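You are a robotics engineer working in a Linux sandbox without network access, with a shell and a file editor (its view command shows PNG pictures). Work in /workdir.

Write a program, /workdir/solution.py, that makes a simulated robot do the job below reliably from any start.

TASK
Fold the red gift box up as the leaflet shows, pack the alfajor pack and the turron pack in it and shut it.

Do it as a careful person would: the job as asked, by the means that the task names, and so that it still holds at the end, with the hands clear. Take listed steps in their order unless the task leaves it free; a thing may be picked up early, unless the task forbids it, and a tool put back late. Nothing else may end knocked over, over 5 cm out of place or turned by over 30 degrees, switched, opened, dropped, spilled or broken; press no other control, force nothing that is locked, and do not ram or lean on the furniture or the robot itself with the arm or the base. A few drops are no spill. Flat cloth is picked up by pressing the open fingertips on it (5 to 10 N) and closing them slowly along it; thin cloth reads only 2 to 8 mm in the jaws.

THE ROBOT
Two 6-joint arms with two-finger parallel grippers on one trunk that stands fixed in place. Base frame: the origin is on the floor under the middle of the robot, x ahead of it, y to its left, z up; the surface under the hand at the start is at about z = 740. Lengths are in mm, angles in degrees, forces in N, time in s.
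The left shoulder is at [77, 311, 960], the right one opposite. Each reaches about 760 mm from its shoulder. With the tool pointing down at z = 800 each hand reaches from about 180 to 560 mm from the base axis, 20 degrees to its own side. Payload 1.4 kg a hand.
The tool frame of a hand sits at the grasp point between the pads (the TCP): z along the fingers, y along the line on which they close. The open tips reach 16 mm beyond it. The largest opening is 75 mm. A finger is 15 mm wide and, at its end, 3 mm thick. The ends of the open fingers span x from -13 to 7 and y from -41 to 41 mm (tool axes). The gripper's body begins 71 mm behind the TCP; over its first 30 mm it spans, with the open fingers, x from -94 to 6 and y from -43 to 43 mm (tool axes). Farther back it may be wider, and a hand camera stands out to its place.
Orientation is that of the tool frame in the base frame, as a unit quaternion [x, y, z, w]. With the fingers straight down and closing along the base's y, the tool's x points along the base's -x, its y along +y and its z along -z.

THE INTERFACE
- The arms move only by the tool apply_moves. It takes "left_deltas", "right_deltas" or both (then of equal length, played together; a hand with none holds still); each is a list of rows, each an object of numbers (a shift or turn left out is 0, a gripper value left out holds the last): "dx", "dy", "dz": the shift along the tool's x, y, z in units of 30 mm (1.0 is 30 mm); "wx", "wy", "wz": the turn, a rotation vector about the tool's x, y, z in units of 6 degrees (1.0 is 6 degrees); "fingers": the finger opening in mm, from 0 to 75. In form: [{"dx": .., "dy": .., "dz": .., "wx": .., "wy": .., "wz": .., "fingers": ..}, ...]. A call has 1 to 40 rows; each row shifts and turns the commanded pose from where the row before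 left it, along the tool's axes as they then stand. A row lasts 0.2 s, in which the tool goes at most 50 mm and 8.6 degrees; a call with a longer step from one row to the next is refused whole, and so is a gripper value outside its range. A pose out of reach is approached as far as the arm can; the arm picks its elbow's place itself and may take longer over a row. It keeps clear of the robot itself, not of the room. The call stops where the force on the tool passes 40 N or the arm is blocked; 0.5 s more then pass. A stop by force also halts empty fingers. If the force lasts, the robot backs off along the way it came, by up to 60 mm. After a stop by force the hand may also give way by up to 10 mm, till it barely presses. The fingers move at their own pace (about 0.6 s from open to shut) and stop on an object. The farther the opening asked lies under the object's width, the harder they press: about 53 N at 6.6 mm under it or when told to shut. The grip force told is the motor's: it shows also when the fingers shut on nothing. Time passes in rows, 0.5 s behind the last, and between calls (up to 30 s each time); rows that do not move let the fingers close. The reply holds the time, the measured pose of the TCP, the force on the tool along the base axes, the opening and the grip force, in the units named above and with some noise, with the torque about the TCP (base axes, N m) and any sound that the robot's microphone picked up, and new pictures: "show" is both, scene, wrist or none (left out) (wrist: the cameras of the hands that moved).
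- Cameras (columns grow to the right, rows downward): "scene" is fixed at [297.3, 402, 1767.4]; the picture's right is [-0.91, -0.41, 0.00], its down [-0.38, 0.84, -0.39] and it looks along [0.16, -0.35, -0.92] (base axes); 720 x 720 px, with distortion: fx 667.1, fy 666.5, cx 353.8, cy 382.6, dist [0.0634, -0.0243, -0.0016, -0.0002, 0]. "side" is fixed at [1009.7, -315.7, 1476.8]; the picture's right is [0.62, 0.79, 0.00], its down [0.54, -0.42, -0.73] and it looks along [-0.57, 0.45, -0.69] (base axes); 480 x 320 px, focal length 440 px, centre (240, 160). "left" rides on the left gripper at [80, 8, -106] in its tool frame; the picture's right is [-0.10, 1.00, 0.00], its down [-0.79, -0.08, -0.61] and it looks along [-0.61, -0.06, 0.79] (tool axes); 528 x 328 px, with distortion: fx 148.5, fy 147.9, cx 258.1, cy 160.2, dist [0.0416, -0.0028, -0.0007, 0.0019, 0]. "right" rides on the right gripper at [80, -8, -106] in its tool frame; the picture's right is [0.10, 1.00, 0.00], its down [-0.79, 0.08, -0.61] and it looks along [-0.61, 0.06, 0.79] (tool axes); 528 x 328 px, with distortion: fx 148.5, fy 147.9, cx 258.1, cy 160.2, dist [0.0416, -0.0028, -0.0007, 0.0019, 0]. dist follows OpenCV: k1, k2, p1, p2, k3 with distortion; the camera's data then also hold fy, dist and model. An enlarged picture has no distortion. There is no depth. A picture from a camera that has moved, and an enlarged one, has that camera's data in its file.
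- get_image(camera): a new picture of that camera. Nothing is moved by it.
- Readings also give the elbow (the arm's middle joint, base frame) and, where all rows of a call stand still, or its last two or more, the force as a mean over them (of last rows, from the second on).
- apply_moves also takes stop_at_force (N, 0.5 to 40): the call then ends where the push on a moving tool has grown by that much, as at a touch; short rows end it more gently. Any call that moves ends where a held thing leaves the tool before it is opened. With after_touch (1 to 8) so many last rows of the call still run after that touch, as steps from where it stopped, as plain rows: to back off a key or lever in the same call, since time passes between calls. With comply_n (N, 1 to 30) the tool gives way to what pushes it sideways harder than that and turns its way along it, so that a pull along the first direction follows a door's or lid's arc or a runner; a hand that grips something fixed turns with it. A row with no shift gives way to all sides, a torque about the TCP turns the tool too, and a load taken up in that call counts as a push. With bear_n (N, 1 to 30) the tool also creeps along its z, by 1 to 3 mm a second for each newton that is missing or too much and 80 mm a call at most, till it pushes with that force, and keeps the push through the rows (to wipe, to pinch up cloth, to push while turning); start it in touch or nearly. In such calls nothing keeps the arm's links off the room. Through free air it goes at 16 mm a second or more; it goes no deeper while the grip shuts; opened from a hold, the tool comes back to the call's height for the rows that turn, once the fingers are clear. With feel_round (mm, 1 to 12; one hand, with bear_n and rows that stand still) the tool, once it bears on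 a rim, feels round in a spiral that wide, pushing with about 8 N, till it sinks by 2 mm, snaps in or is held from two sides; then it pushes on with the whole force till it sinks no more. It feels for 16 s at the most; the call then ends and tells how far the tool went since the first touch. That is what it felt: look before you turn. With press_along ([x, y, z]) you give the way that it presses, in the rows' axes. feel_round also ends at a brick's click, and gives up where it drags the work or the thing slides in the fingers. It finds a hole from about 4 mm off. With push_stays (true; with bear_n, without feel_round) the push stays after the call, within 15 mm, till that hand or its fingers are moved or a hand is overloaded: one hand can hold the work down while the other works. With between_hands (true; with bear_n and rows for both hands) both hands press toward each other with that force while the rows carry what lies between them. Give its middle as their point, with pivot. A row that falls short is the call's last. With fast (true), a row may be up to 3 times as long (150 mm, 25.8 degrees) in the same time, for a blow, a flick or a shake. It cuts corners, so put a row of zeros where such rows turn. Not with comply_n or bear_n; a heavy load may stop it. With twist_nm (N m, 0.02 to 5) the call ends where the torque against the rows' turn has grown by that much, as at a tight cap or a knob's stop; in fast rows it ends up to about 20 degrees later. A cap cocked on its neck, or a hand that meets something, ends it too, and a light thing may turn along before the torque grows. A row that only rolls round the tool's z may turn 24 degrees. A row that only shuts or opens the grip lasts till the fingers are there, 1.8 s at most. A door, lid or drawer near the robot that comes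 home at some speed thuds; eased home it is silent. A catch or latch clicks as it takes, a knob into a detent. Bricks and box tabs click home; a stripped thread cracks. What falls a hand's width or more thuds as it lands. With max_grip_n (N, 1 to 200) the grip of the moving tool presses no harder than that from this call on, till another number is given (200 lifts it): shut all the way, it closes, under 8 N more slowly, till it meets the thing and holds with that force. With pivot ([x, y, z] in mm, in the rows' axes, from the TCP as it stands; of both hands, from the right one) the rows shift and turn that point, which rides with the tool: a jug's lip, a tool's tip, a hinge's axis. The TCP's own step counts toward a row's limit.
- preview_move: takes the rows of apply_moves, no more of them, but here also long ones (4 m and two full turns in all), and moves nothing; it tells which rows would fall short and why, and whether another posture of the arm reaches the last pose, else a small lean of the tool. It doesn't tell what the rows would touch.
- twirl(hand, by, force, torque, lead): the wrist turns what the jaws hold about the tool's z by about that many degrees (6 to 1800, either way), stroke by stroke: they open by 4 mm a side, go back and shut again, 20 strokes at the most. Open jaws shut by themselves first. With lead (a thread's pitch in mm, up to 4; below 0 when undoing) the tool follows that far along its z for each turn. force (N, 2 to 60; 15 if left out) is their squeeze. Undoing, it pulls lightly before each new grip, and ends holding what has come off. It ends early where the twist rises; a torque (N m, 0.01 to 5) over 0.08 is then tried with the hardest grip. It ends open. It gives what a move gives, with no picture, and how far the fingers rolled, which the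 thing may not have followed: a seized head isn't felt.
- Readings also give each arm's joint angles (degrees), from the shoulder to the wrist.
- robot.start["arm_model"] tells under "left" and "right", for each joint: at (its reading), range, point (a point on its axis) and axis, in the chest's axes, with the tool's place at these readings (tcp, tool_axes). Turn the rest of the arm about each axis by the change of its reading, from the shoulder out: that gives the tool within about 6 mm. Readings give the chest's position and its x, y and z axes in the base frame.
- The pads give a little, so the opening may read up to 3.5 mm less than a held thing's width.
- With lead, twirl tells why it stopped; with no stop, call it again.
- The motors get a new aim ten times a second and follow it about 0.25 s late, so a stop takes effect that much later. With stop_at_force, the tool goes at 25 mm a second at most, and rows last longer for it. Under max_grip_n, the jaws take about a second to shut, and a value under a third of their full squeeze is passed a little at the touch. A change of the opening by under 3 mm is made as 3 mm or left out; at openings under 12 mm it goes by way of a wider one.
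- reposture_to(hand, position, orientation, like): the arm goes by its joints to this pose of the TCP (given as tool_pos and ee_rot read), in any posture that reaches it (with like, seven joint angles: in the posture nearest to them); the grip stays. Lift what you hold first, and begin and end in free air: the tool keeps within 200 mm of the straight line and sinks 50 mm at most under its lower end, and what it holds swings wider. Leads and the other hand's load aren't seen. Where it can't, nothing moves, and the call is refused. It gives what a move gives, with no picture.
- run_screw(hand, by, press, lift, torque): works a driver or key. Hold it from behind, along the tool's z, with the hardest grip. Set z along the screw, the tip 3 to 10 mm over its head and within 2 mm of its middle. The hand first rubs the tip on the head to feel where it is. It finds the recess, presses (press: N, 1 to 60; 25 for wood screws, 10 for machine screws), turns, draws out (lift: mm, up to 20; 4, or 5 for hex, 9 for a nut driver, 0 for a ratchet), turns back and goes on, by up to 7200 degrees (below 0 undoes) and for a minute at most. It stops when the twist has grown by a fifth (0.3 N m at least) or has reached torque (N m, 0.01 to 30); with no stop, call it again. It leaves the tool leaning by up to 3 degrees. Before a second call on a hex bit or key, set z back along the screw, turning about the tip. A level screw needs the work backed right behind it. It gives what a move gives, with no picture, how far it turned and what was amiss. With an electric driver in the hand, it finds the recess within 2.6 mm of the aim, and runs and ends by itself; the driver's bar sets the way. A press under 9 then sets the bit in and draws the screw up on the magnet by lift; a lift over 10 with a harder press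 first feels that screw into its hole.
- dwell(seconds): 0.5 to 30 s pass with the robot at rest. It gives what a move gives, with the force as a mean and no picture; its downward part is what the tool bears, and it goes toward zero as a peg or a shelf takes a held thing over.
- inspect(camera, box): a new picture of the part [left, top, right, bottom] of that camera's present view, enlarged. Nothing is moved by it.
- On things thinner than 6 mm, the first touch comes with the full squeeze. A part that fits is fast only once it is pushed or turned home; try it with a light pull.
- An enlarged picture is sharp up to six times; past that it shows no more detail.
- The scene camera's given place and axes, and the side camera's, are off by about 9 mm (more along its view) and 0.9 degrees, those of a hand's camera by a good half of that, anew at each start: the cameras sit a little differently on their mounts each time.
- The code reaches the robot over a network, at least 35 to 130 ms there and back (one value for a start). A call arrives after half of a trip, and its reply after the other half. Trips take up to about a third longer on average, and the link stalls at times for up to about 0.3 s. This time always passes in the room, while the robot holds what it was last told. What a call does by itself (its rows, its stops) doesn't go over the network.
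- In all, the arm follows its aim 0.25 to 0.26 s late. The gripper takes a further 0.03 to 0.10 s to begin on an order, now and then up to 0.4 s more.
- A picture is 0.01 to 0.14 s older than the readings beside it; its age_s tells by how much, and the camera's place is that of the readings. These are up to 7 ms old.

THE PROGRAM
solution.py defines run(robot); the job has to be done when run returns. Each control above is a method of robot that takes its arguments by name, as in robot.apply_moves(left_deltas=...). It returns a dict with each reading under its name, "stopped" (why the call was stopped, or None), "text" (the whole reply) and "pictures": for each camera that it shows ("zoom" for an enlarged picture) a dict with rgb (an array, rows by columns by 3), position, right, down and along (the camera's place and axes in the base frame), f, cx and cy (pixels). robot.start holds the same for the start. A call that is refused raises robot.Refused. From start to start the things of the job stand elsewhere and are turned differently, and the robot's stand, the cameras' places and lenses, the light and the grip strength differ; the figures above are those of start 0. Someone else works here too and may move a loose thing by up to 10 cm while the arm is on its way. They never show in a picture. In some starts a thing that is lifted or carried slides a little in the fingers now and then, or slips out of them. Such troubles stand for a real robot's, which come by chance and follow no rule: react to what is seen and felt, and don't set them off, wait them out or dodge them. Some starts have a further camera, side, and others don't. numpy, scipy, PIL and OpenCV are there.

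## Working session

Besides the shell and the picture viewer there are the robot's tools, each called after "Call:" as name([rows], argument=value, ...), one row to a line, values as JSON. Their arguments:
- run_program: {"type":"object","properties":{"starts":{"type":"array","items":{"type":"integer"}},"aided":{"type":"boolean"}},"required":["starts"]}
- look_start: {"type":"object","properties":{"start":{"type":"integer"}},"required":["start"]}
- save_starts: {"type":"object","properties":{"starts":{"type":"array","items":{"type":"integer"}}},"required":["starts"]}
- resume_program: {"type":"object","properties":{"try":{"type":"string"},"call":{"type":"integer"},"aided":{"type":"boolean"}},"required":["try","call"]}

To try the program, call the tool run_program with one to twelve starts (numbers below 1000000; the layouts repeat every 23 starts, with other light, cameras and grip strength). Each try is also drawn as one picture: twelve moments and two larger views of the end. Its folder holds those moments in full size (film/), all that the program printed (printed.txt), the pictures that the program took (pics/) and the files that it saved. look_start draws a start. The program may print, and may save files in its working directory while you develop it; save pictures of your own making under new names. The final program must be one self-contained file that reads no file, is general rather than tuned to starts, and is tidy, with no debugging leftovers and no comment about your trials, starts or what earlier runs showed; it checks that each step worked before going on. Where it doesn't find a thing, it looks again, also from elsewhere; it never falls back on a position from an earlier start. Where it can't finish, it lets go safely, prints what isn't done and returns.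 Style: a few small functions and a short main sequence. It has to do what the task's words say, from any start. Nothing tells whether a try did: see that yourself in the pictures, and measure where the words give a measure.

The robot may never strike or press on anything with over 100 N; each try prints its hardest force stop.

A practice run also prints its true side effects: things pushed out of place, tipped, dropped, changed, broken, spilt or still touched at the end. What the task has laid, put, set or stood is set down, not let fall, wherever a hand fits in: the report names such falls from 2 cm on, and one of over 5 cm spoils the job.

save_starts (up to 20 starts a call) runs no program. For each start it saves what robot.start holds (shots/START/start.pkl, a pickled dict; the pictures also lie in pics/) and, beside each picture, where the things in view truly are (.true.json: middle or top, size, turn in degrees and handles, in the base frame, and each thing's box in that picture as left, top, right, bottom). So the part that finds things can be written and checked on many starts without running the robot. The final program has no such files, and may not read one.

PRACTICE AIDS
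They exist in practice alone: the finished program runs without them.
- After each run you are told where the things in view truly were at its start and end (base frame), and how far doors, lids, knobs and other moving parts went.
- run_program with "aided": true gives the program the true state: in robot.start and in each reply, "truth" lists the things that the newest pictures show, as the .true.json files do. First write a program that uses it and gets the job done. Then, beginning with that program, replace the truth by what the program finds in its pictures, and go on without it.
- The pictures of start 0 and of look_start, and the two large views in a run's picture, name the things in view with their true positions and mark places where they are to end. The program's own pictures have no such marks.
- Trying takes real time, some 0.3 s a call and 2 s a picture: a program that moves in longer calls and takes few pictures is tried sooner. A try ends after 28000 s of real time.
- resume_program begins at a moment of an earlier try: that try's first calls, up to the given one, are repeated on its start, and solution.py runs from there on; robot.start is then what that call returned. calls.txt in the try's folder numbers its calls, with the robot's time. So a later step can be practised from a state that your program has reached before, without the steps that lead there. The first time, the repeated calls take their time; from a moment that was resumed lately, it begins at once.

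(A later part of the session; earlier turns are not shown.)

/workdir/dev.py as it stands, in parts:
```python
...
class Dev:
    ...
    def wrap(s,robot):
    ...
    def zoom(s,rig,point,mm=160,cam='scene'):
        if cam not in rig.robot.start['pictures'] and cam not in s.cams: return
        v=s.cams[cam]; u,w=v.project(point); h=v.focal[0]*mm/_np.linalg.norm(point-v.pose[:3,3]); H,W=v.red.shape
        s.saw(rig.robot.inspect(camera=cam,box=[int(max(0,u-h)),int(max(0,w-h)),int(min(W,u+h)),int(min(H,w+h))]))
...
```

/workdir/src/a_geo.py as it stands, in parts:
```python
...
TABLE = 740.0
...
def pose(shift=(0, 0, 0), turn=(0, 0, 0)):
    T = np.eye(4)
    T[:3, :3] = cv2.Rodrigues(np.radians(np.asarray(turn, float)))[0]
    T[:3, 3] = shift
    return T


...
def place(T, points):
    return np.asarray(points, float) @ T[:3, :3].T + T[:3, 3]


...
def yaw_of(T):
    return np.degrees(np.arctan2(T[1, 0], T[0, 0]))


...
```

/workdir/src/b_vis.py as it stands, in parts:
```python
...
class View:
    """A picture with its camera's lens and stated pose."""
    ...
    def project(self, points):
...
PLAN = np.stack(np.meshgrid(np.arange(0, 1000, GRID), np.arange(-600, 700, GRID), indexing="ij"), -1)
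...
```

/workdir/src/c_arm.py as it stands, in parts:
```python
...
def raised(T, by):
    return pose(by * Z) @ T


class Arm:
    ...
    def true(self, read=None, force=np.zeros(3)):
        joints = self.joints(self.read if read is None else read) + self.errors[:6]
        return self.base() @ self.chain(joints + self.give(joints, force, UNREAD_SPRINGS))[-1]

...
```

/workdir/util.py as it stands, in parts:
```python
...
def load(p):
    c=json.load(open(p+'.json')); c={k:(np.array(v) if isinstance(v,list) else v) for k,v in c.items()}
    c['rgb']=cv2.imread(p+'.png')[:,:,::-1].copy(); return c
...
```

```bash
cd /workdir && ls runs | tail -5; ls runs/043_start6 runs/043_start6/pics runs/043_start6/film; cat runs/043_start6/log.txt | tail -90; nproc; free -g
```

```text
039_start6
040_start6
041_start6
042_start6
043_start6
runs/043_start6:
calls.txt
film
film.png
log.txt
pics
printed.txt
solution.py
state_close_left_side.pkl
state_end.pkl
state_lock_right_side.pkl

runs/043_start6/film:
00_317s.png
01_334s.png
02_334s.png
03_346s.png
04_349s.png
05_349s.png
06_367s.png
07_367s.png
08_387s.png
09_398s.png
10_398s.png
11_398s.png

runs/043_start6/pics:
244_left.json
244_left.png
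246_zoom.json
246_zoom.png
248_zoom.json
248_zoom.png
250_zoom.json
250_zoom.png
252_zoom.json
252_zoom.png
254_zoom.json
254_zoom.png
256_zoom.json
256_zoom.png
258_zoom.json
258_zoom.png
260_zoom.json
260_zoom.png
262_zoom.json
262_zoom.png
264_zoom.json
264_zoom.png
266_zoom.json
266_zoom.png
269_zoom.json
269_zoom.png
271_zoom.json
271_zoom.png
273_zoom.json
273_zoom.png
275_left.json
275_left.png
278_scene.json
278_scene.png
279_left.json
279_left.png
281_scene.json
281_scene.png
282_left.json
282_left.png
285_zoom.json
285_zoom.png
289_scene.json
289_scene.png
290_left.json
290_left.png
291_right.json
291_right.png
295_zoom.json
295_zoom.png
297_zoom.json
297_zoom.png
299_zoom.json
299_zoom.png
301_zoom.json
301_zoom.png
303_zoom.json
303_zoom.png
305_zoom.json
305_zoom.png
307_zoom.json
307_zoom.png
310_zoom.json
310_zoom.png
312_zoom.json
312_zoom.png
314_zoom.json
314_zoom.png
316_zoom.json
316_zoom.png
318_left.json
318_left.png
321_scene.json
321_scene.png
[203 0s] === state before lock_right_side call 203
[204 319s]     R tip [467.9  57.5 809.9] off [1.5 1.2 3.4] F [ 0.1 -2.3  1.2] w 47.3
[205 319s]     truth ([432.0, 135.0, 741.0], -73.0, 0) back=91 front=84 LBe=71 LFe=74 RFe=90 Rinner=15 Router=90 Rtop=62
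[206 321s]     R tip [470.4  52.2 808.6] off [2.8 1.3 3.5] F [ 0.9 -0.4  3. ] w 36.4
[207 321s]     truth ([432.0, 135.0, 741.0], -73.0, 0) back=91 front=84 LBe=72 LFe=74 RFe=90 Rinner=16 Router=90 Rtop=65
[208 322s]     R tip [471.   48.3 806.3] off [2.5 1.5 3.6] F [0.6 1.3 3.4] w 26.9
[209 322s]     truth ([432.0, 135.0, 741.0], -73.0, 0) back=91 front=83 LBe=72 LFe=74 RFe=90 Rinner=17 Router=90 Rtop=71
[210 323s]     R tip [471.   47.9 803.8] off [2.3 1.7 3.6] F [-1.1 -1.8  6. ] w 23.1
[211 323s]     truth ([432.0, 135.0, 741.0], -73.0, 0) back=91 front=84 LBe=72 LFe=74 RFe=90 Rinner=20 Router=90 Rtop=85
[212 325s]     R tip [472.6  51.3 801.4] off [4.2 3.9 6.2] F [ 0.1 -0.8  5.8] w 23.1
[213 325s]     truth ([432.0, 135.0, 741.0], -73.0, 0) back=91 front=84 LBe=72 LFe=74 RFe=90 Rinner=31 Router=90 Rtop=91
[214 326s]     R tip [473.   53.  787.7] off [4.9 4.2 7.4] F [-0.3 -0.7  3.9] w 27.2
[215 326s]     truth ([432.0, 135.0, 741.0], -73.0, 0) back=91 front=85 LBe=72 LFe=74 RFe=90 Rinner=47 Router=90 Rtop=94
[216 328s]     R tip [467.9  55.  764.1] off [0.4 3.2 2.7] F [-0.4  0.3  3.1] w 33.3
[217 328s]     truth ([432.0, 135.0, 741.0], -73.0, 0) back=91 front=85 LBe=72 LFe=74 RFe=90 Rinner=57 Router=90 Rtop=95
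[218 329s]     R tip [470.8  47.  763.5] off [1.  5.9 2.7] F [-2.4  0.4  1.5] w 21.4
[219 329s]     truth ([432.0, 135.0, 742.0], -73.0, 0) back=91 front=84 LBe=72 LFe=74 RFe=89 Rinner=75 Router=89 Rtop=89
[220 330s]     R tip [470.8  45.9 762.9] off [1.  4.7 2.1] F [-0.9 -1.8  1.4] w 19.7
[221 330s]     truth ([432.0, 135.0, 742.0], -73.0, 0) back=91 front=84 LBe=72 LFe=74 RFe=89 Rinner=81 Router=89 Rtop=85
[222 331s]     R tip [473.5  43.6 766.3] off [3.7 2.4 5.5] F [2.9 3.8 2. ] w 8.5
[223 331s]     truth ([432.0, 136.0, 741.0], -73.0, 0) back=91 front=83 LBe=74 LFe=74 RBe=90 RFe=90 Rinner=110 Router=90 Rtop=70
[224 332s]     R tip [471.6  42.1 763.4] off [1.8 1.  2.6] F [-1.   0.6  0.4] w 9.5
[225 332s]     truth ([432.0, 136.0, 742.0], -73.0, 0) back=91 front=83 LBe=74 LFe=74 RBe=90 RFe=90 Rinner=110 Router=90 Rtop=70
[226 334s]     R tip [473.8  43.2 761.6] off [4.1 1.3 7.6] F [-1.8 -3.3 11.1] w 9.5
[227 334s]     truth ([432.0, 136.0, 741.0], -73.0, 0) back=91 front=83 LBe=74 LFe=74 RBe=90 RFe=90 Rinner=110 Router=90 Rtop=70
[228 336s]     R tip [475.   44.7 763.5] off [ 5.4  2.8 11.5] F [-4.9 -5.3 24.6] w 9.9
[229 336s]     truth ([432.0, 136.0, 741.0], -73.0, 0) back=91 front=83 LBe=74 LFe=74 RBe=90 RFe=90 Rinner=109 Router=90 Rtop=71
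[230 339s] !! heard: click, click
[230 339s]     R tip [473.1  41.5 755.8] off [ 3.4 -0.3  5.8] F [-1.3 -1.8 28.5] w 9.9
[231 339s]     truth ([432.0, 136.0, 741.0], -73.0, 0) back=91 front=84 LBe=74 LFe=74 RBe=90 RFe=90 Rinner=95 Router=90 Rtop=86
[232 341s]     R tip [468.7  41.3 843.3] off [-1.1  0.1 -1.4] F [-0.4 -0.4 -0.9] w 29.6
[233 341s]     truth ([432.0, 136.0, 741.0], -73.0, 0) back=91 front=88 LBe=74 LFe=74 RBe=90 RFe=90 Rinner=91 Router=90 Rtop=88
[234 343s]     L tip [429.7 162.7 898.3] off [-1.5 -1.5  1. ] F [ 0.7 -0.5 -0.3] w 20.1
[235 346s]     R tip [ 232.7 -478.6  964.3] off [ 2.7  1.4 -0.7] F [ 0.3 -0.8  0.2] w 29.6
[236 346s]     truth ([432.0, 136.0, 741.0], -73.0, 0) back=91 front=88 LBe=73 LFe=74 RBe=90 Rinner=91 Rtop=88
[236 346s]   scene fit [427.6 121.3] -75.6 [178, 178] {'back': 90, 'front': 81}
[237 346s]     truth ([432.0, 136.0, 741.0], -73.0, 0) back=91 front=88 LBe=73 LFe=74 RBe=90 Rinner=91 Rtop=88
[237 346s]   hand fit [429.3 123.7] -75.6 95 {'back': 90, 'front': 86}
[237 346s] === state before close_left_side call 237
[238 349s]     L tip [359.5 131.5 827.7] off [-1.2  0.6  2.4] F [-0.3 -0.3  1. ] w 36.0
[239 349s]     truth ([436.0, 138.0, 741.0], -76.0, 0) back=91 front=88 LBe=72 LFe=74 RFe=90 Rinner=91 Router=90 Rtop=88
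[239 349s]   scene fit [431.8 123.2] -78.1 [131, 136] {'back': 90, 'front': 91}
[240 349s]     truth ([436.0, 138.0, 741.0], -76.0, 0) back=91 front=88 LBe=72 LFe=74 RFe=90 Rinner=91 Router=90 Rtop=88
[240 349s]   hand fit [429.  125.4] -77.7 93 {'back': 89, 'front': 94}
[241 352s]     L tip [371.2 138.9 783.2] off [2.1 2.  2.8] F [0.2 0.4 4.8] w 2.7
[242 357s]     L tip [340.4 144.2 821.7] off [1.9 1.8 1.6] F [-0.5 -0.7  1. ] w 2.4
[243 357s]     truth ([413.0, 116.0, 821.0], -80.0, 58) back=87 front=91 LBe=85 LFe=88 Louter=57 RFe=90 Rinner=91 Router=90 Rtop=88
[245 365s]     L tip [316.1  68.4 838.4] off [ 0.5  0.7 -1.8] F [ 0.7 -1.2  0.5] w 30.6
[246 367s]     L tip [359.7 296.8 789.7] off [-0.5  0.7 -1.6] F [-1.   0.4  0.2] w 0.0
[246 367s]     R tip [412.5 -29.3 832.4] off [-1.2  1.3  2.4] F [ 1.   0.3 -0.4] w 39.8
[247 367s]     truth ([424.0, 73.0, 741.0], -80.0, 0) back=88 front=91 LFe=86 Louter=27 RFe=90 Rinner=91 Router=90 Rtop=88
[247 367s]   scene fit [415.7  62.1] -81.6 [178, 187] {'back': 86, 'front': 83}
[248 367s]     truth ([424.0, 73.0, 741.0], -80.0, 0) back=88 front=91 LFe=86 Louter=27 RFe=90 Rinner=91 Router=90 Rtop=88
[249 367s]     truth ([424.0, 73.0, 741.0], -80.0, 0) back=88 front=91 LFe=86 Louter=27 RFe=90 Rinner=91 Router=90 Rtop=88
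[249 367s]   hand fit [418.9  59.5] -80.7 297 {'back': 87, 'front': 92}
[250 370s]     L tip [382.7 226.  763.8] off [-1.   1.8  1.2] F [0.3 1.1 0.3] w 0.0
[250 370s]     R tip [421.7 -28.7 788.1] off [0.1 2.3 4.1] F [-3.5  0.8 15.8] w 8.8
[251 377s]     L tip [402.2 134.3 808.8] off [3.4 2.1 3.2] F [-1.2  1.3  2.6] w 46.9
[252 378s]     L tip [401.6 138.8 808.2] off [3.6 1.1 3.9] F [0.7 0.4 1.8] w 36.7
[253 378s]     truth ([425.0, 72.0, 741.0], -79.0, 0) front=91 LBe=90 LFe=90 Linner=10 Louter=90 Ltop=71 RFe=90 Rinner=92 Router=90 Rtop=88
[254 379s]     L tip [401.1 142.9 806. ] off [3.8 1.  4.1] F [0.  0.  4.4] w 26.9
[255 379s]     truth ([425.0, 72.0, 741.0], -79.0, 0) front=91 LBe=90 LFe=90 Linner=9 Louter=90 Ltop=81 RFe=90 Rinner=92 Router=90 Rtop=88
[256 381s]     L tip [401.  142.9 801.6] off [3.8 0.5 2.2] F [-1.1  0.9  6.4] w 22.8
[257 381s]     truth ([425.0, 72.0, 741.0], -79.0, 0) front=91 LBe=90 LFe=90 Linner=11 Louter=90 Ltop=99 RFe=90 Rinner=92 Router=90 Rtop=88
[258 382s]     L tip [402.5 140.7 797.2] off [ 5.2 -0.6  3. ] F [0.4 1.  4. ] w 23.1
[259 382s]     truth ([425.0, 72.0, 741.0], -79.0, 0) front=91 LBe=90 LFe=90 Linner=30 Louter=90 Ltop=99 RFe=90 Rinner=92 Router=90 Rtop=88
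[260 384s]     L tip [402.6 139.2 782.7] off [ 5.  -0.6  3.3] F [-1.3  0.4  4.6] w 27.2
[261 384s]     truth ([425.0, 72.0, 741.0], -79.0, 0) front=91 LBe=90 LFe=90 Linner=46 Louter=90 Ltop=99 RFe=90 Rinner=92 Router=90 Rtop=88
[262 385s]     L tip [399.9 136.2 762.1] off [ 1.8 -0.6  1.5] F [0.1 0.2 2.1] w 33.3
[263 385s]     truth ([425.0, 72.0, 741.0], -79.0, 0) back=88 front=91 LBe=90 LFe=90 Linner=54 Louter=90 Ltop=99 RFe=90 Rinner=92 Router=90 Rtop=88
[264 386s]     L tip [400.5 142.9 762.8] off [ 4.2 -4.7  2.9] F [ 1.3 -0.5  2. ] w 22.8
[265 386s]     truth ([425.0, 72.0, 741.0], -79.0, 0) back=88 front=91 LBe=90 LFe=90 Linner=71 Louter=89 Ltop=92 RFe=90 Rinner=92 Router=90 Rtop=88
[266 387s]     L tip [399.4 143.7 761.8] off [ 3.1 -3.8  1.9] F [-1.   0.6  1.8] w 22.1
[267 387s]     truth ([425.0, 72.0, 741.0], -79.0, 0) back=88 front=91 LBe=89 LFe=90 Linner=72 Louter=89 Ltop=91 RFe=90 Rinner=92 Router=90 Rtop=88
[268 388s]     L tip [399.9 147.4 763.5] off [ 3.6 -0.2  3.6] F [ 3.4 -2.2  2.3] w 8.8
[269 388s]     truth ([425.0, 72.0, 742.0], -79.0, 0) back=88 front=91 LBe=90 LFe=90 Linner=109 Louter=90 Ltop=71 RFe=90 Rinner=92 Router=90 Rtop=88
[270 389s]     L tip [398.9 148.5 762.3] off [2.6 1.  2.4] F [ 0.1 -1.5  1.9] w 9.5
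[271 389s]     truth ([425.0, 72.0, 741.0], -79.0, 0) back=88 front=91 LBe=90 LFe=90 Linner=108 Louter=90 Ltop=72 RFe=90 Rinner=92 Router=90 Rtop=88
[272 392s] !! heard: click, click
[272 392s]     L tip [420.7 150.8 755.9] off [-7.3 -1.2  1.9] F [-15.7   2.   32.5] w 10.2
[273 392s]     truth ([431.0, 70.0, 741.0], -81.0, 0) back=89 front=91 LBe=90 LFe=90 Linner=90 Louter=90 Ltop=91 RFe=90 Rinner=92 Router=90 Rtop=88
[274 394s]     L tip [395.1 149.6 843.5] off [-1.2  2.1 -0.2] F [-1.1  0.2 -0.5] w 30.3
[275 394s]     truth ([433.0, 71.0, 741.0], -81.0, 0) front=90 LBe=90 LFe=90 Linner=88 Louter=90 Ltop=92 RFe=90 Rinner=92 Router=90 Rtop=88
[276 395s]     R tip [421.6 -32.2 867.3] off [-0.  -1.2 -2.7] F [-0.1 -0.2 -1.3] w 35.7
[277 398s]     L tip [228.2 482.2 963.5] off [-1.8  2.2 -1.5] F [-1.1 -0.8  0. ] w 30.3
[277 398s]     R tip [ 233.7 -480.4  963. ] off [ 3.7 -0.4 -2. ] F [ 0.6 -0.1 -0.6] w 35.7
[278 398s]     truth ([432.0, 71.0, 741.0], -81.0, 0) LBe=90 LFe=90 Linner=88 Louter=90 Ltop=92
[278 398s]   scene fit [424.3  58.6] -82.8 [200, 197] {'back': 87, 'front': 86}
[278 398s] === state before end call 278
2
               total        used        free      shared  buff/cache   available
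Mem:               3           0           3           0           0           3
Swap:              0           0           0
```

```bash
cd /workdir && ls v | tail -30; ls runs/043_start6/pics | tail -3; ls shots/6 shots/6/pics; python3 -c "
import json
d=json.load(open('shots/6/pics/000_scene.true.json'))
for t in (d if isinstance(d,list) else d.get('things',d)): print(t)
" | cut -c1-330
```

```text
a.png
b.png
m.png
318_left.png
321_scene.json
321_scene.png
shots/6:
pics
start.pkl

shots/6/pics:
000_left.json
000_left.png
000_left.true.json
000_right.json
000_right.png
000_right.true.json
000_scene.json
000_scene.png
000_scene.true.json
000_side.json
000_side.png
000_side.true.json
{'name': 'red gift box', 'centre': [442.0, 113.0, 741.0], 'size': [186.0, 118.0, 3.0], 'yaw': -122.0, 'tilt': 0, 'foot_top_z': [740.0, 743.0], 'box': [271, 352, 402, 481]}
{'name': 'alfajor pack', 'centre': [537.0, -306.0, 758.0], 'size': [105.0, 48.0, 20.0], 'yaw': 93.0, 'tilt': 0, 'foot_top_z': [748.0, 768.0], 'box': [567, 399, 638, 442]}
{'name': 'red gift box inside', 'top': [445.0, 111.0, 743.0], 'size': [142.0, 91.0], 'yaw': -122.0}
{'name': 'turron pack', 'centre': [447.0, -311.0, 758.0], 'size': [105.0, 48.0, 20.0], 'yaw': 93.0, 'tilt': 0, 'foot_top_z': [748.0, 768.0], 'box': [559, 453, 632, 496]}
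{'name': 'red gift box left front ear', 'centre': [427.0, 260.0, 741.0], 'handles': [[441.0, 275.0, 741.0]], 'moves': 'turns', 'axis': [0.85, -0.53, 0.0], 'pivot': [411.0, 238.0, 741.0], 'now': -0.0, 'shut_open': [90.0, 0.0], 'box': [229, 381, 271, 427]}
{'name': 'sweets board', 'centre': [492.0, -308.0, 744.0], 'size': [140.0, 190.0, 8.0], 'yaw': 93.0, 'tilt': 0, 'foot_top_z': [740.0, 748.0], 'box': [545, 387, 647, 514]}
{'name': 'red gift box front wall', 'centre': [365.0, 161.0, 741.0], 'moves': 'turns', 'axis': [0.53, 0.85, 0.0], 'pivot': [392.0, 144.0, 741.0], 'now': 0.0, 'shut_open': [90.0, 0.0], 'box': [243, 401, 348, 508]}
{'name': 'red gift box left inner wall', 'centre': [546.0, 281.0, 741.0], 'handles': [[559.0, 301.0, 741.0]], 'moves': 'turns', 'axis': [0.85, -0.53, 0.0], 'pivot': [529.0, 253.0, 741.0], 'now': 0.0, 'shut_open': [90.0, 0.0], 'box': [220, 300, 293, 368]}
{'name': 'red gift box left wall top', 'centre': [528.0, 251.0, 741.0], 'moves': 'turns', 'axis': [0.85, -0.53, 0.0], 'pivot': [526.0, 248.0, 741.0], 'now': 0.0, 'shut_open': [90.0, 0.0], 'box': [244, 324, 295, 371]}
{'name': 'red gift box left outer wall', 'centre': [509.0, 220.0, 741.0], 'moves': 'turns', 'axis': [0.85, -0.53, 0.0], 'pivot': [491.0, 192.0, 741.0], 'now': -0.0, 'shut_open': [90.0, 0.0], 'box': [244, 325, 323, 400]}
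```

View /workdir/runs/043_start6/pics/321_scene.png

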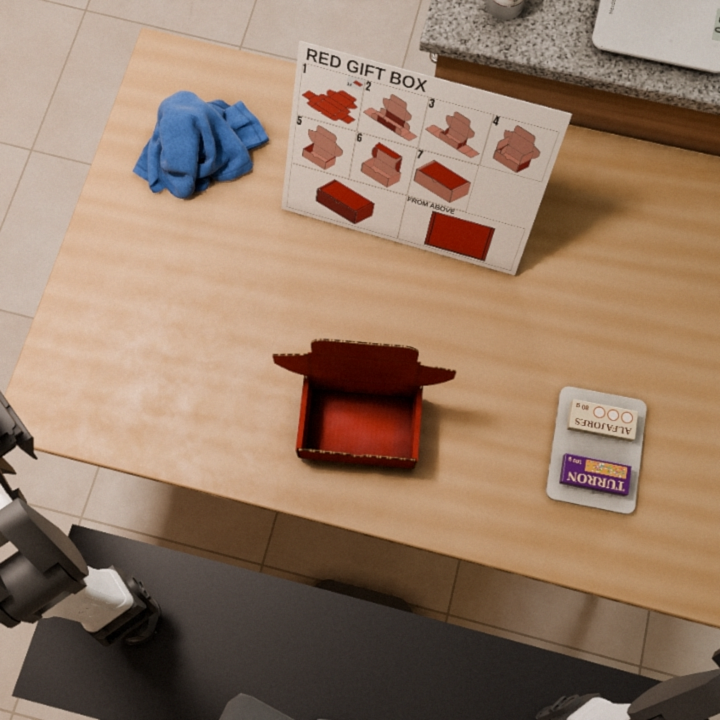

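View /workdir/runs/043_start6/film/11_398s.png

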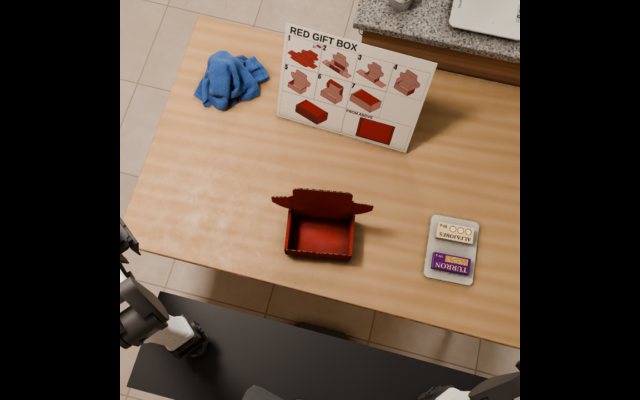

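```bash
cd /workdir && cat load.py montage.py
cat > t17.py <<'E'
exec(open('load.py').read())
import json,pickle,glob
tiles=[]
for n in list(range(23))+[41,64]:
    T={}
    for f in glob.glob(f'shots/{n}/pics/*.true.json'):
        d=json.load(open(f))
        for t in (d if isinstance(d,list) else d.get('things',d)): T[t['name']]=t
    st=pickle.load(open(f'shots/{n}/start.pkl','rb')); v=View(st['pictures']['scene'])
    g=lambda k:(T[k]['centre'][:2],T[k]['yaw']) if k in T else None
    print(n,g('red gift box'),'A',g('alfajor pack'),'T',g('turron pack'),'B',g('sweets board'),[k for k in T if not any(w in k for w in('red gift','pack','board'))])
    c=np.array(T['sweets board']['centre']) if 'sweets board' in T else np.array([450,-300,744])
    u,w=v.project(c).astype(int); im=np.pad(np.asarray(st['pictures']['scene']['rgb']),((200,200),(200,200),(0,0)))[w+200-90:w+200+90,u+200-90:u+200+90]
    im=cv2.resize(np.uint8(im),(250,250)); cv2.putText(im,str(n),(5,20),0,.7,(0,255,0),2); tiles.append(im)
cv2.imwrite('v/a.png',np.vstack([np.hstack(tiles[i:i+5]) for i in range(0,25,5)])[...,::-1])
E
python3 t17.py
```

```text
import glob,pickle,json,time
_src=''.join(open(f).read() for f in sorted(glob.glob('/workdir/src/*.py')))
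class _Dev:
    def log(s,*a): print(*a)
    def __getattr__(s,n): return lambda *a,**k: None
dev=_Dev()
exec(_src)
np.set_printoptions(precision=1,suppress=True,linewidth=220)
from montage import montage
def loadpic(p):
    c=json.load(open(p+'.json')); c['rgb']=cv2.imread(p+'.png')[:,:,::-1].copy(); return c
import sys, cv2, numpy as np
def montage(files, out, cols, w=None, labels=None):
    ims=[cv2.imread(f) if isinstance(f,str) else f for f in files]
    if w: ims=[cv2.resize(i,(w,int(i.shape[0]*w/i.shape[1])),interpolation=cv2.INTER_AREA if w<i.shape[1] else cv2.INTER_CUBIC) for i in ims]
    H=max(i.shape[0] for i in ims); W=max(i.shape[1] for i in ims)
    rows=(len(ims)+cols-1)//cols
    M=np.zeros((rows*H,cols*W,3),np.uint8)
    for k,i in enumerate(ims):
        i=i.copy()
        if labels: cv2.putText(i,str(labels[k]),(4,16),0,0.5,(0,255,255),1)
        M[k//cols*H:k//cols*H+i.shape[0],k%cols*W:k%cols*W+i.shape[1]]=i
    cv2.imwrite(out,M)
if __name__=='__main__':
    out,cols,w=sys.argv[1],int(sys.argv[2]),int(sys.argv[3])
    montage(sys.argv[4:],out,cols,w,[f.split('/')[-1][:-4] for f in sys.argv[4:]])
0 ([480.0, 84.0], 8.0) A ([490.0, -194.0], 90.0) T ([400.0, -194.0], 90.0) B ([445.0, -194.0], 90.0) []
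1 ([376.0, 114.0], 145.0) A ([403.0, -330.0], 36.0) T ([351.0, -257.0], 36.0) B None []
2 ([469.0, 257.0], -114.0) A ([450.0, -123.0], 161.0) T ([420.0, -208.0], 161.0) B None []
3 ([480.0, 198.0], -34.0) A ([366.0, -137.0], -51.0) T ([436.0, -81.0], -51.0) B ([401.0, -109.0], -51.0) []
4 ([465.0, 211.0], -8.0) A ([456.0, -183.0], 44.0) T ([394.0, -119.0], 44.0) B None []
5 ([436.0, 165.0], -73.0) A ([378.0, -213.0], -73.0) T ([464.0, -186.0], -73.0) B None []
6 ([442.0, 113.0], -122.0) A ([537.0, -306.0], 93.0) T ([447.0, -311.0], 93.0) B ([492.0, -308.0], 93.0) []
7 ([497.0, 104.0], -3.0) A ([556.0, -221.0], 104.0) T ([469.0, -243.0], 104.0) B ([512.0, -232.0], 104.0) []
8 ([539.0, 106.0], 27.0) A ([407.0, -253.0], -134.0) T ([471.0, -316.0], -134.0) B ([439.0, -284.0], -134.0) []
9 ([462.0, 107.0], -48.0) A ([494.0, -148.0], 177.0) T ([488.0, -238.0], 177.0) B None []
10 ([488.0, 144.0], 23.0) A ([410.0, -126.0], -153.0) T ([452.0, -206.0], -153.0) B ([431.0, -166.0], -153.0) []
11 ([354.0, 145.0], -111.0) A ([429.0, -187.0], 105.0) T ([342.0, -210.0], 105.0) B None []
12 ([461.0, 180.0], 67.0) A ([396.0, -216.0], -85.0) T ([486.0, -209.0], -85.0) B ([441.0, -213.0], -85.0) []
13 ([387.0, 36.0], -50.0) A ([360.0, -260.0], -177.0) T ([365.0, -350.0], -177.0) B ([362.0, -305.0], -177.0) []
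14 ([447.0, 143.0], -117.0) A ([441.0, -197.0], 179.0) T ([439.0, -287.0], 179.0) B None []
15 ([415.0, 187.0], -57.0) A ([351.0, -62.0], -149.0) T ([397.0, -140.0], -149.0) B ([374.0, -101.0], -149.0) []
16 ([484.0, 112.0], -61.0) A ([540.0, -275.0], 60.0) T ([462.0, -230.0], 60.0) B ([501.0, -252.0], 60.0) []
17 ([345.0, 132.0], -22.0) A ([337.0, -234.0], -94.0) T ([427.0, -240.0], -94.0) B None []
18 ([455.0, 107.0], -83.0) A ([542.0, -236.0], 83.0) T ([453.0, -224.0], 83.0) B None []
19 ([421.0, 186.0], -58.0) A ([445.0, -225.0], 129.0) T ([375.0, -282.0], 129.0) B ([410.0, -254.0], 129.0) []
20 ([448.0, 135.0], -121.0) A ([521.0, -333.0], -19.0) T ([550.0, -247.0], -19.0) B None []
21 ([572.0, 226.0], 65.0) A ([553.0, -145.0], 85.0) T ([464.0, -137.0], 85.0) B None []
22 ([393.0, 79.0], -51.0) A ([373.0, -326.0], -20.0) T ([403.0, -242.0], -20.0) B ([388.0, -284.0], -20.0) []
41 ([455.0, 107.0], -83.0) A ([542.0, -236.0], 83.0) T ([453.0, -224.0], 83.0) B None []
64 ([455.0, 107.0], -83.0) A ([542.0, -236.0], 83.0) T ([453.0, -224.0], 83.0) B ([498.0, -230.0], 83.0) []
```

View /workdir/v/a.png

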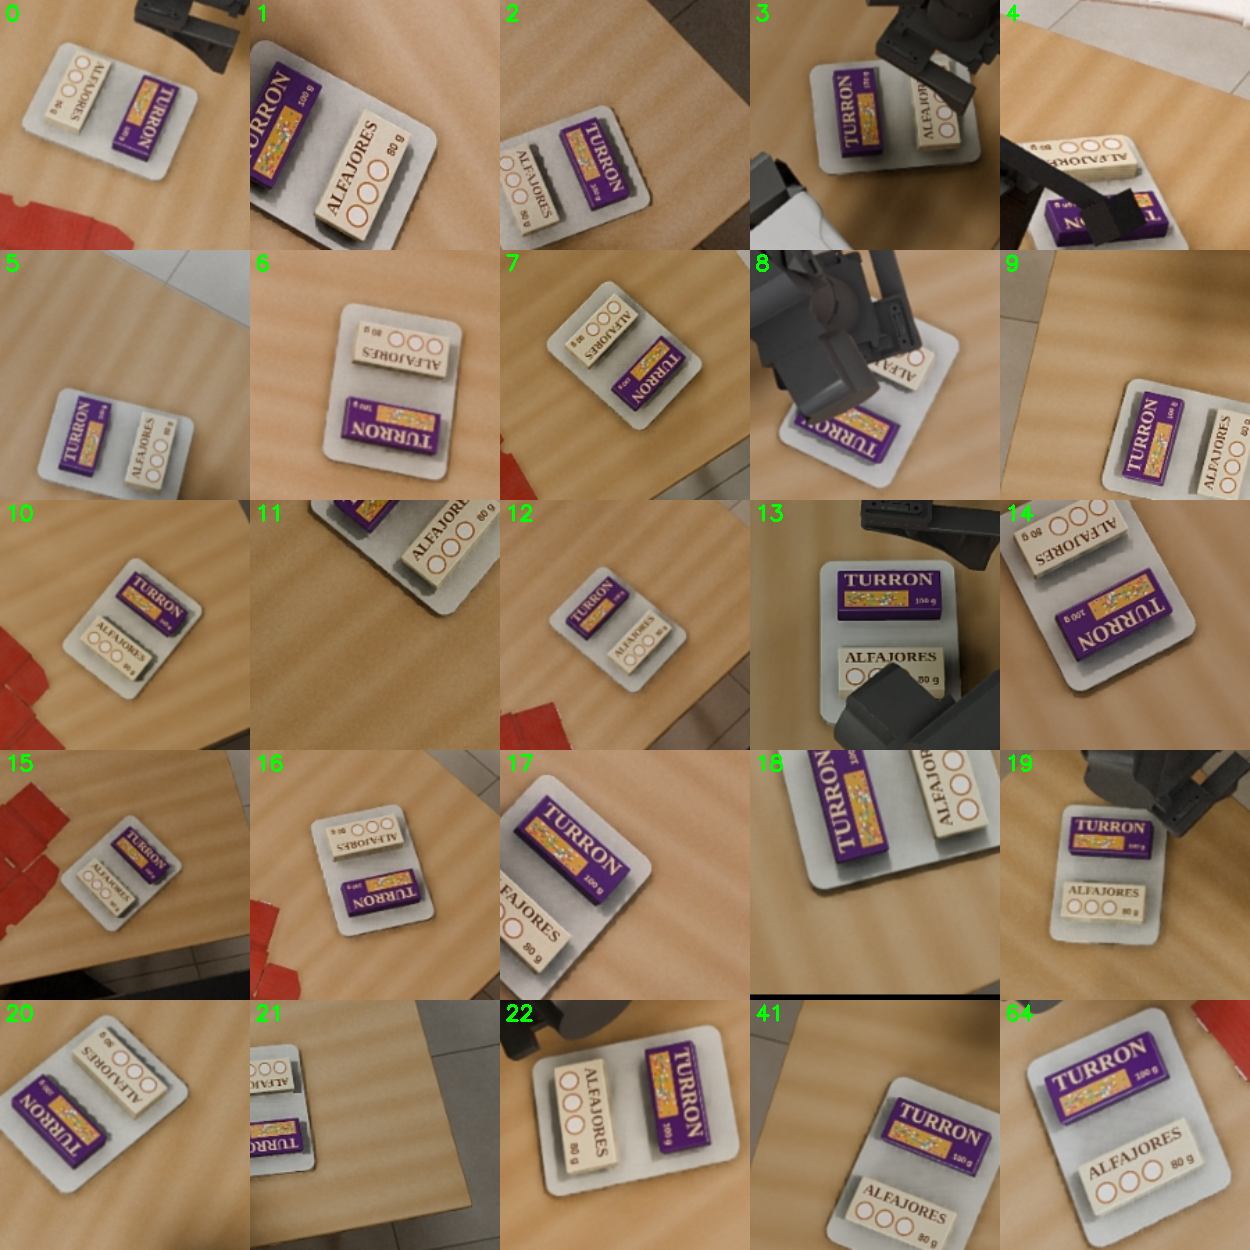

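```bash
cd /workdir && cat > t18.py <<'E'
exec(open('load.py').read())
tiles=[]
for n in (1,17,14,64):
    T={}
    for f in glob.glob(f'shots/{n}/pics/*.true.json'):
        d=json.load(open(f))
        for t in (d if isinstance(d,list) else d.get('things',d)): T[t['name']]=t
    st=pickle.load(open(f'shots/{n}/start.pkl','rb')); v=View(st['pictures']['scene']); raw=np.float32(st['pictures']['scene']['rgb'])
    row=[]
    for k in('alfajor pack','turron pack'):
        P=pose(np.array(T[k]['centre'])+10*Z,T[k]['yaw']*Z)
        g=np.stack(np.meshgrid(np.arange(-75,75,.25),np.arange(45,-45,-.25),[0]),-1)[:,:,0]
        px=v.project(place(P,g)).astype(np.float32)
        im=cv2.remap(raw,px[...,0],px[...,1],cv2.INTER_CUBIC).clip(0,255); row.append(np.uint8(im))
    tiles.append(np.hstack(row))
cv2.imwrite('v/a.png',np.vstack(tiles[:3])[...,::-1])
E
python3 t18.py
```

```text
(no output)
```

View /workdir/v/a.png

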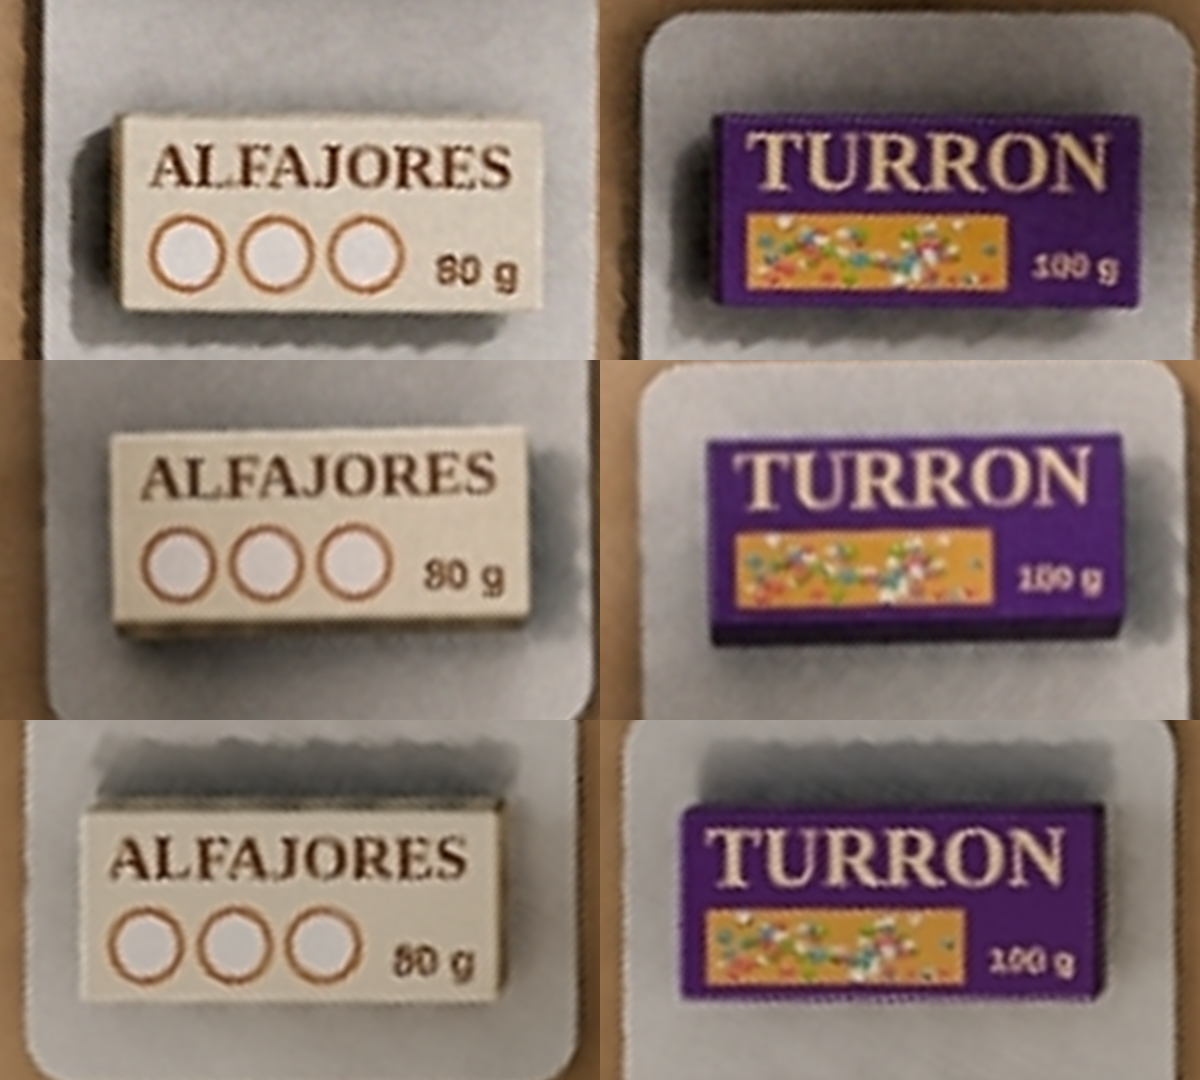

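```bash
cd /workdir && cat >> src/b_vis.py <<'E'


def draw_label(ground, bars, rings=()):
    """A pack's top, a pixel to the millimetre, with its print as bars (two corners and a colour) and rings."""
    def pixel(x, y):
        return int(4 * x + 210), int(4 * y + 96)

    label = np.full((192, 420, 3), ground, np.float32)
    for a, b, colour in bars:
        cv2.rectangle(label, pixel(*a), pixel(*b), colour, -1)
    for ring in rings:
        cv2.circle(label, pixel(*ring), 37, (205, 198, 197), -1)
        cv2.circle(label, pixel(*ring), 37, (170, 115, 65), 7)
    return cv2.GaussianBlur(cv2.resize(label, (105, 48), interpolation=cv2.INTER_AREA), (0, 0), 1)


LABELS = {
    "alfajor": draw_label((200, 187, 165), [((-46, 6.5), (45, 17.7), (160, 138, 115)), ((26, -17), (46, -10), (160, 140, 118))],
                          [(x, -9.5) for x in (-36.3, -14, 8.5)]),
    "turron": draw_label((65, 25, 90), [((-46, 4.4), (45, 19.4), (115, 75, 112)), ((25.5, -17.4), (46.7, -11), (115, 75, 112)),
                                        ((-46, -19.9), (19.3, -0.4), (178, 125, 62))]),
}


def match_label(view, name, near, reach, yaws, grid=1):
    """How well a pack's label matches at best, and its pose there: in the plane of near, within reach of it, turned by one of the yaws."""
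    label = cv2.resize(LABELS[name], None, fx=1 / grid, fy=1 / grid, interpolation=cv2.INTER_AREA)
    steps = np.arange(-reach - 60, reach + 60.1, grid)
    pixels = np.float32(view.project(place(near, np.stack(np.meshgrid(steps, steps, [0]), -1)[:, :, 0])))
    flat = cv2.remap(view.rgb, pixels, None, cv2.INTER_LINEAR)
    flat += np.random.default_rng(0).normal(0, 2, flat.shape)  # so that blank places match nothing
    middle, best = (len(steps) - 1) / 2, (-1, near)
    for yaw in yaws:
        turned = cv2.warpAffine(flat, cv2.getRotationMatrix2D((middle, middle), yaw, 1), flat.shape[:2], borderMode=cv2.BORDER_REFLECT)
        _, score, _, corner = cv2.minMaxLoc(cv2.matchTemplate(turned, label, cv2.TM_CCOEFF_NORMED))
        if score > best[0]:
            shift = grid * (corner + (np.array(label.shape[1::-1]) - 1) / 2 - middle)
            best = (score, near @ pose(turn=yaw * Z) @ pose((*shift, 0)))
    return best


def find_label(view, name, near, reach):
    """The match and the pose of a pack's top, at any turn, lying on the board or on the table."""
    _, rough = match_label(view, name, near, reach, range(0, 360, 6), 2)
    return max((match_label(view, name, raised(rough, TABLE + top - rough[2, 3]), 20, range(-5, 6)) for top in (28, 20)), key=lambda fit: fit[0])
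E
cat > t18.py <<'E'
exec(open('load.py').read())
for n in list(range(23))+[41,64]:
    T={}
    for f in glob.glob(f'shots/{n}/pics/*.true.json'):
        d=json.load(open(f))
        for t in (d if isinstance(d,list) else d.get('things',d)): T[t['name']]=t
    st=pickle.load(open(f'shots/{n}/start.pkl','rb')); out=[n]
    for cam in('scene','right'):
      v=View(st['pictures'][cam])
      for k in('alfajor','turron'):
        t0=time.time(); t=T[k+' pack']
        s,P=find_label(v,k,pose((450,-150,768)),380) if cam=='scene' else find_label(v,k,pose(np.array(t['centre'])+10*Z),110)
        out+=[f'| {s:.2f}',(P[:3,3]-t['centre']-10*Z).round(),round(wrap(yaw_of(P)-t['yaw']))]
    print(*out,f'{time.time()-t0:.1f}s')
E
time python3 t18.py
```

```text
0 | 0.82 [ 28. -14.   0.] 1 | 0.86 [ 27. -18.  -8.] 1 | 0.58 [-43.  -3.  -8.] 178 | 0.75 [-0. -3. -8.] -1 0.3s
1 | 0.74 [14. -2. -8.] -1 | 0.82 [12. -1. -8.] -1 | 0.56 [-88. -59.   0.] -89 | 0.82 [-7.  3. -8.] 1 0.3s
2 | 0.72 [ 19. -24.  -8.] 0 | 0.84 [ 17. -26.  -8.] -1 | 0.66 [-8. 22. -8.] -2 | 0.43 [-13.   8.   0.] 0 0.3s
3 | 0.54 [342. 210.   0.] -47 | 0.77 [ -8. -29.  -8.] -1 | 0.56 [-21. -14.  -8.] 179 | 0.58 [-4. -4. -8.] -2 0.3s
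4 | 0.57 [  17. -320.    0.] 153 | 0.50 [193.  88.  -8.] 128 | 0.70 [ 8. 28.  0.] -1 | 0.74 [ 6. 36.  0.] 1 0.3s
5 | 0.72 [-13.  -4.  -8.] 0 | 0.81 [-15.  -3.  -8.] 0 | 0.66 [15. -5. -8.] 2 | 0.53 [16. -3. -8.] 2 0.3s
6 | 0.78 [-12. -20.   0.] -1 | 0.81 [-12. -22.  -8.] 0 | 0.53 [-115.  -22.   -8.] 2 | 0.69 [-10.  -1.  -8.] 2 0.3s
7 | 0.80 [ 29. -15.   0.] 1 | 0.85 [ 29. -17.  -8.] 1 | 0.42 [ 95. -54.   0.] -103 | 0.35 [ -50. -166.   -8.] 11 0.3s
8 | 0.49 [ 316. -148.    0.] 45 | 0.69 [ 12. -12.  -8.] 0 | 0.77 [-0. -4. -8.] 1 | 0.39 [ 17. -54.  -8.] -91 0.3s
9 | 0.76 [ 31. -11.  -8.] -1 | 0.81 [ 32. -12.  -8.] -1 | 0.50 [ -29. -120.    0.] -4 | 0.67 [-3. -4. -8.] -4 0.3s
10 | 0.75 [-5. -8. -8.] 0 | 0.86 [-7. -9. -8.] 0 | 0.77 [11. 19. -8.] 0 | 0.83 [ 9. 12. -8.] 0 0.3s
11 | 0.76 [-10.   2.  -8.] 0 | 0.80 [-11.   0.  -8.] 1 | 0.54 [-64. -12.  -8.] -180 | 0.62 [-25.  -6.   0.] 2 0.3s
12 | 0.71 [ 8. 10. -8.] 0 | 0.79 [ 7. 11. -8.] 0 | 0.64 [-8.  8. -8.] 3 | 0.47 [-5. 12. -8.] 5 0.3s
13 | 0.53 [266. 136.   0.] 84 | 0.76 [-15.  13.  -8.] 0 | 0.48 [-13.   6.  -8.] 3 | 0.79 [-12.   5.  -8.] 3 0.3s
14 | 0.76 [ 4.  3. -8.] 0 | 0.80 [ 4.  2. -8.] 0 | 0.61 [17.  2. -8.] 1 | 0.78 [14. -2. -8.] 0 0.4s
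15 | 0.77 [ 8.  7. -8.] 1 | 0.86 [10.  6. -8.] 1 | 0.57 [ -54. -122.   -8.] 94 | 0.54 [-20.   7.   0.] 4 0.3s
16 | 0.78 [18. -5. -8.] 0 | 0.84 [13. -1.  0.] 1 | 0.55 [-158.  -67.   -8.] -88 | 0.42 [-33.  45.  -8.] -130 0.3s
17 | 0.54 [324. 373.  -8.] -7 | 0.76 [ 5. -5. -8.] 1 | 0.52 [ -17. -111.    0.] 95 | 0.60 [-1. -2. -8.] 5 0.3s
18 | 0.78 [-0. -3. -8.] 0 | 0.80 [-3. -5. -8.] 0 | 0.51 [-147.   -3.   -8.] 179 | 0.40 [-18. 156.  -8.] 88 0.3s
19 | 0.78 [ 12. -22.  -8.] 0 | 0.85 [ 11. -21.  -8.] 0 | 0.57 [-52. -16.  -8.] 178 | 0.76 [-13.   4.  -8.] -1 0.3s
20 | 0.71 [-31. -15.  -8.] 2 | 0.83 [-34. -15.  -8.] 2 | 0.58 [-45. -68.   0.] 0 | 0.26 [-174.  -35.    0.] -112 0.3s
21 | 0.75 [ 2. -2. -8.] -2 | 0.81 [-0. -1. -8.] 0 | 0.56 [-60.   2.  -8.] -7 | 0.56 [ 44. -11.  -8.] -8 0.3s
22 | 0.75 [-12.  14.  -8.] 1 | 0.83 [-10.  17.   0.] 1 | 0.73 [-2. -9. -8.] 4 | 0.49 [-7. -5. -8.] 2 0.3s
41 | 0.77 [ -5. -10.  -8.] -1 | 0.81 [ -5. -10.  -8.] -1 | 0.45 [-98.   4.  -8.] 176 | 0.37 [ -29. -175.    0.] 44 0.3s
64 | 0.76 [-3.  4. -8.] 2 | 0.80 [-3.  2. -8.] 2 | 0.67 [27. 15.  0.] -4 | 0.78 [19. 16.  0.] -3 0.3s
real	1m31.584s
user	1m29.220s
sys	0m2.425s
```

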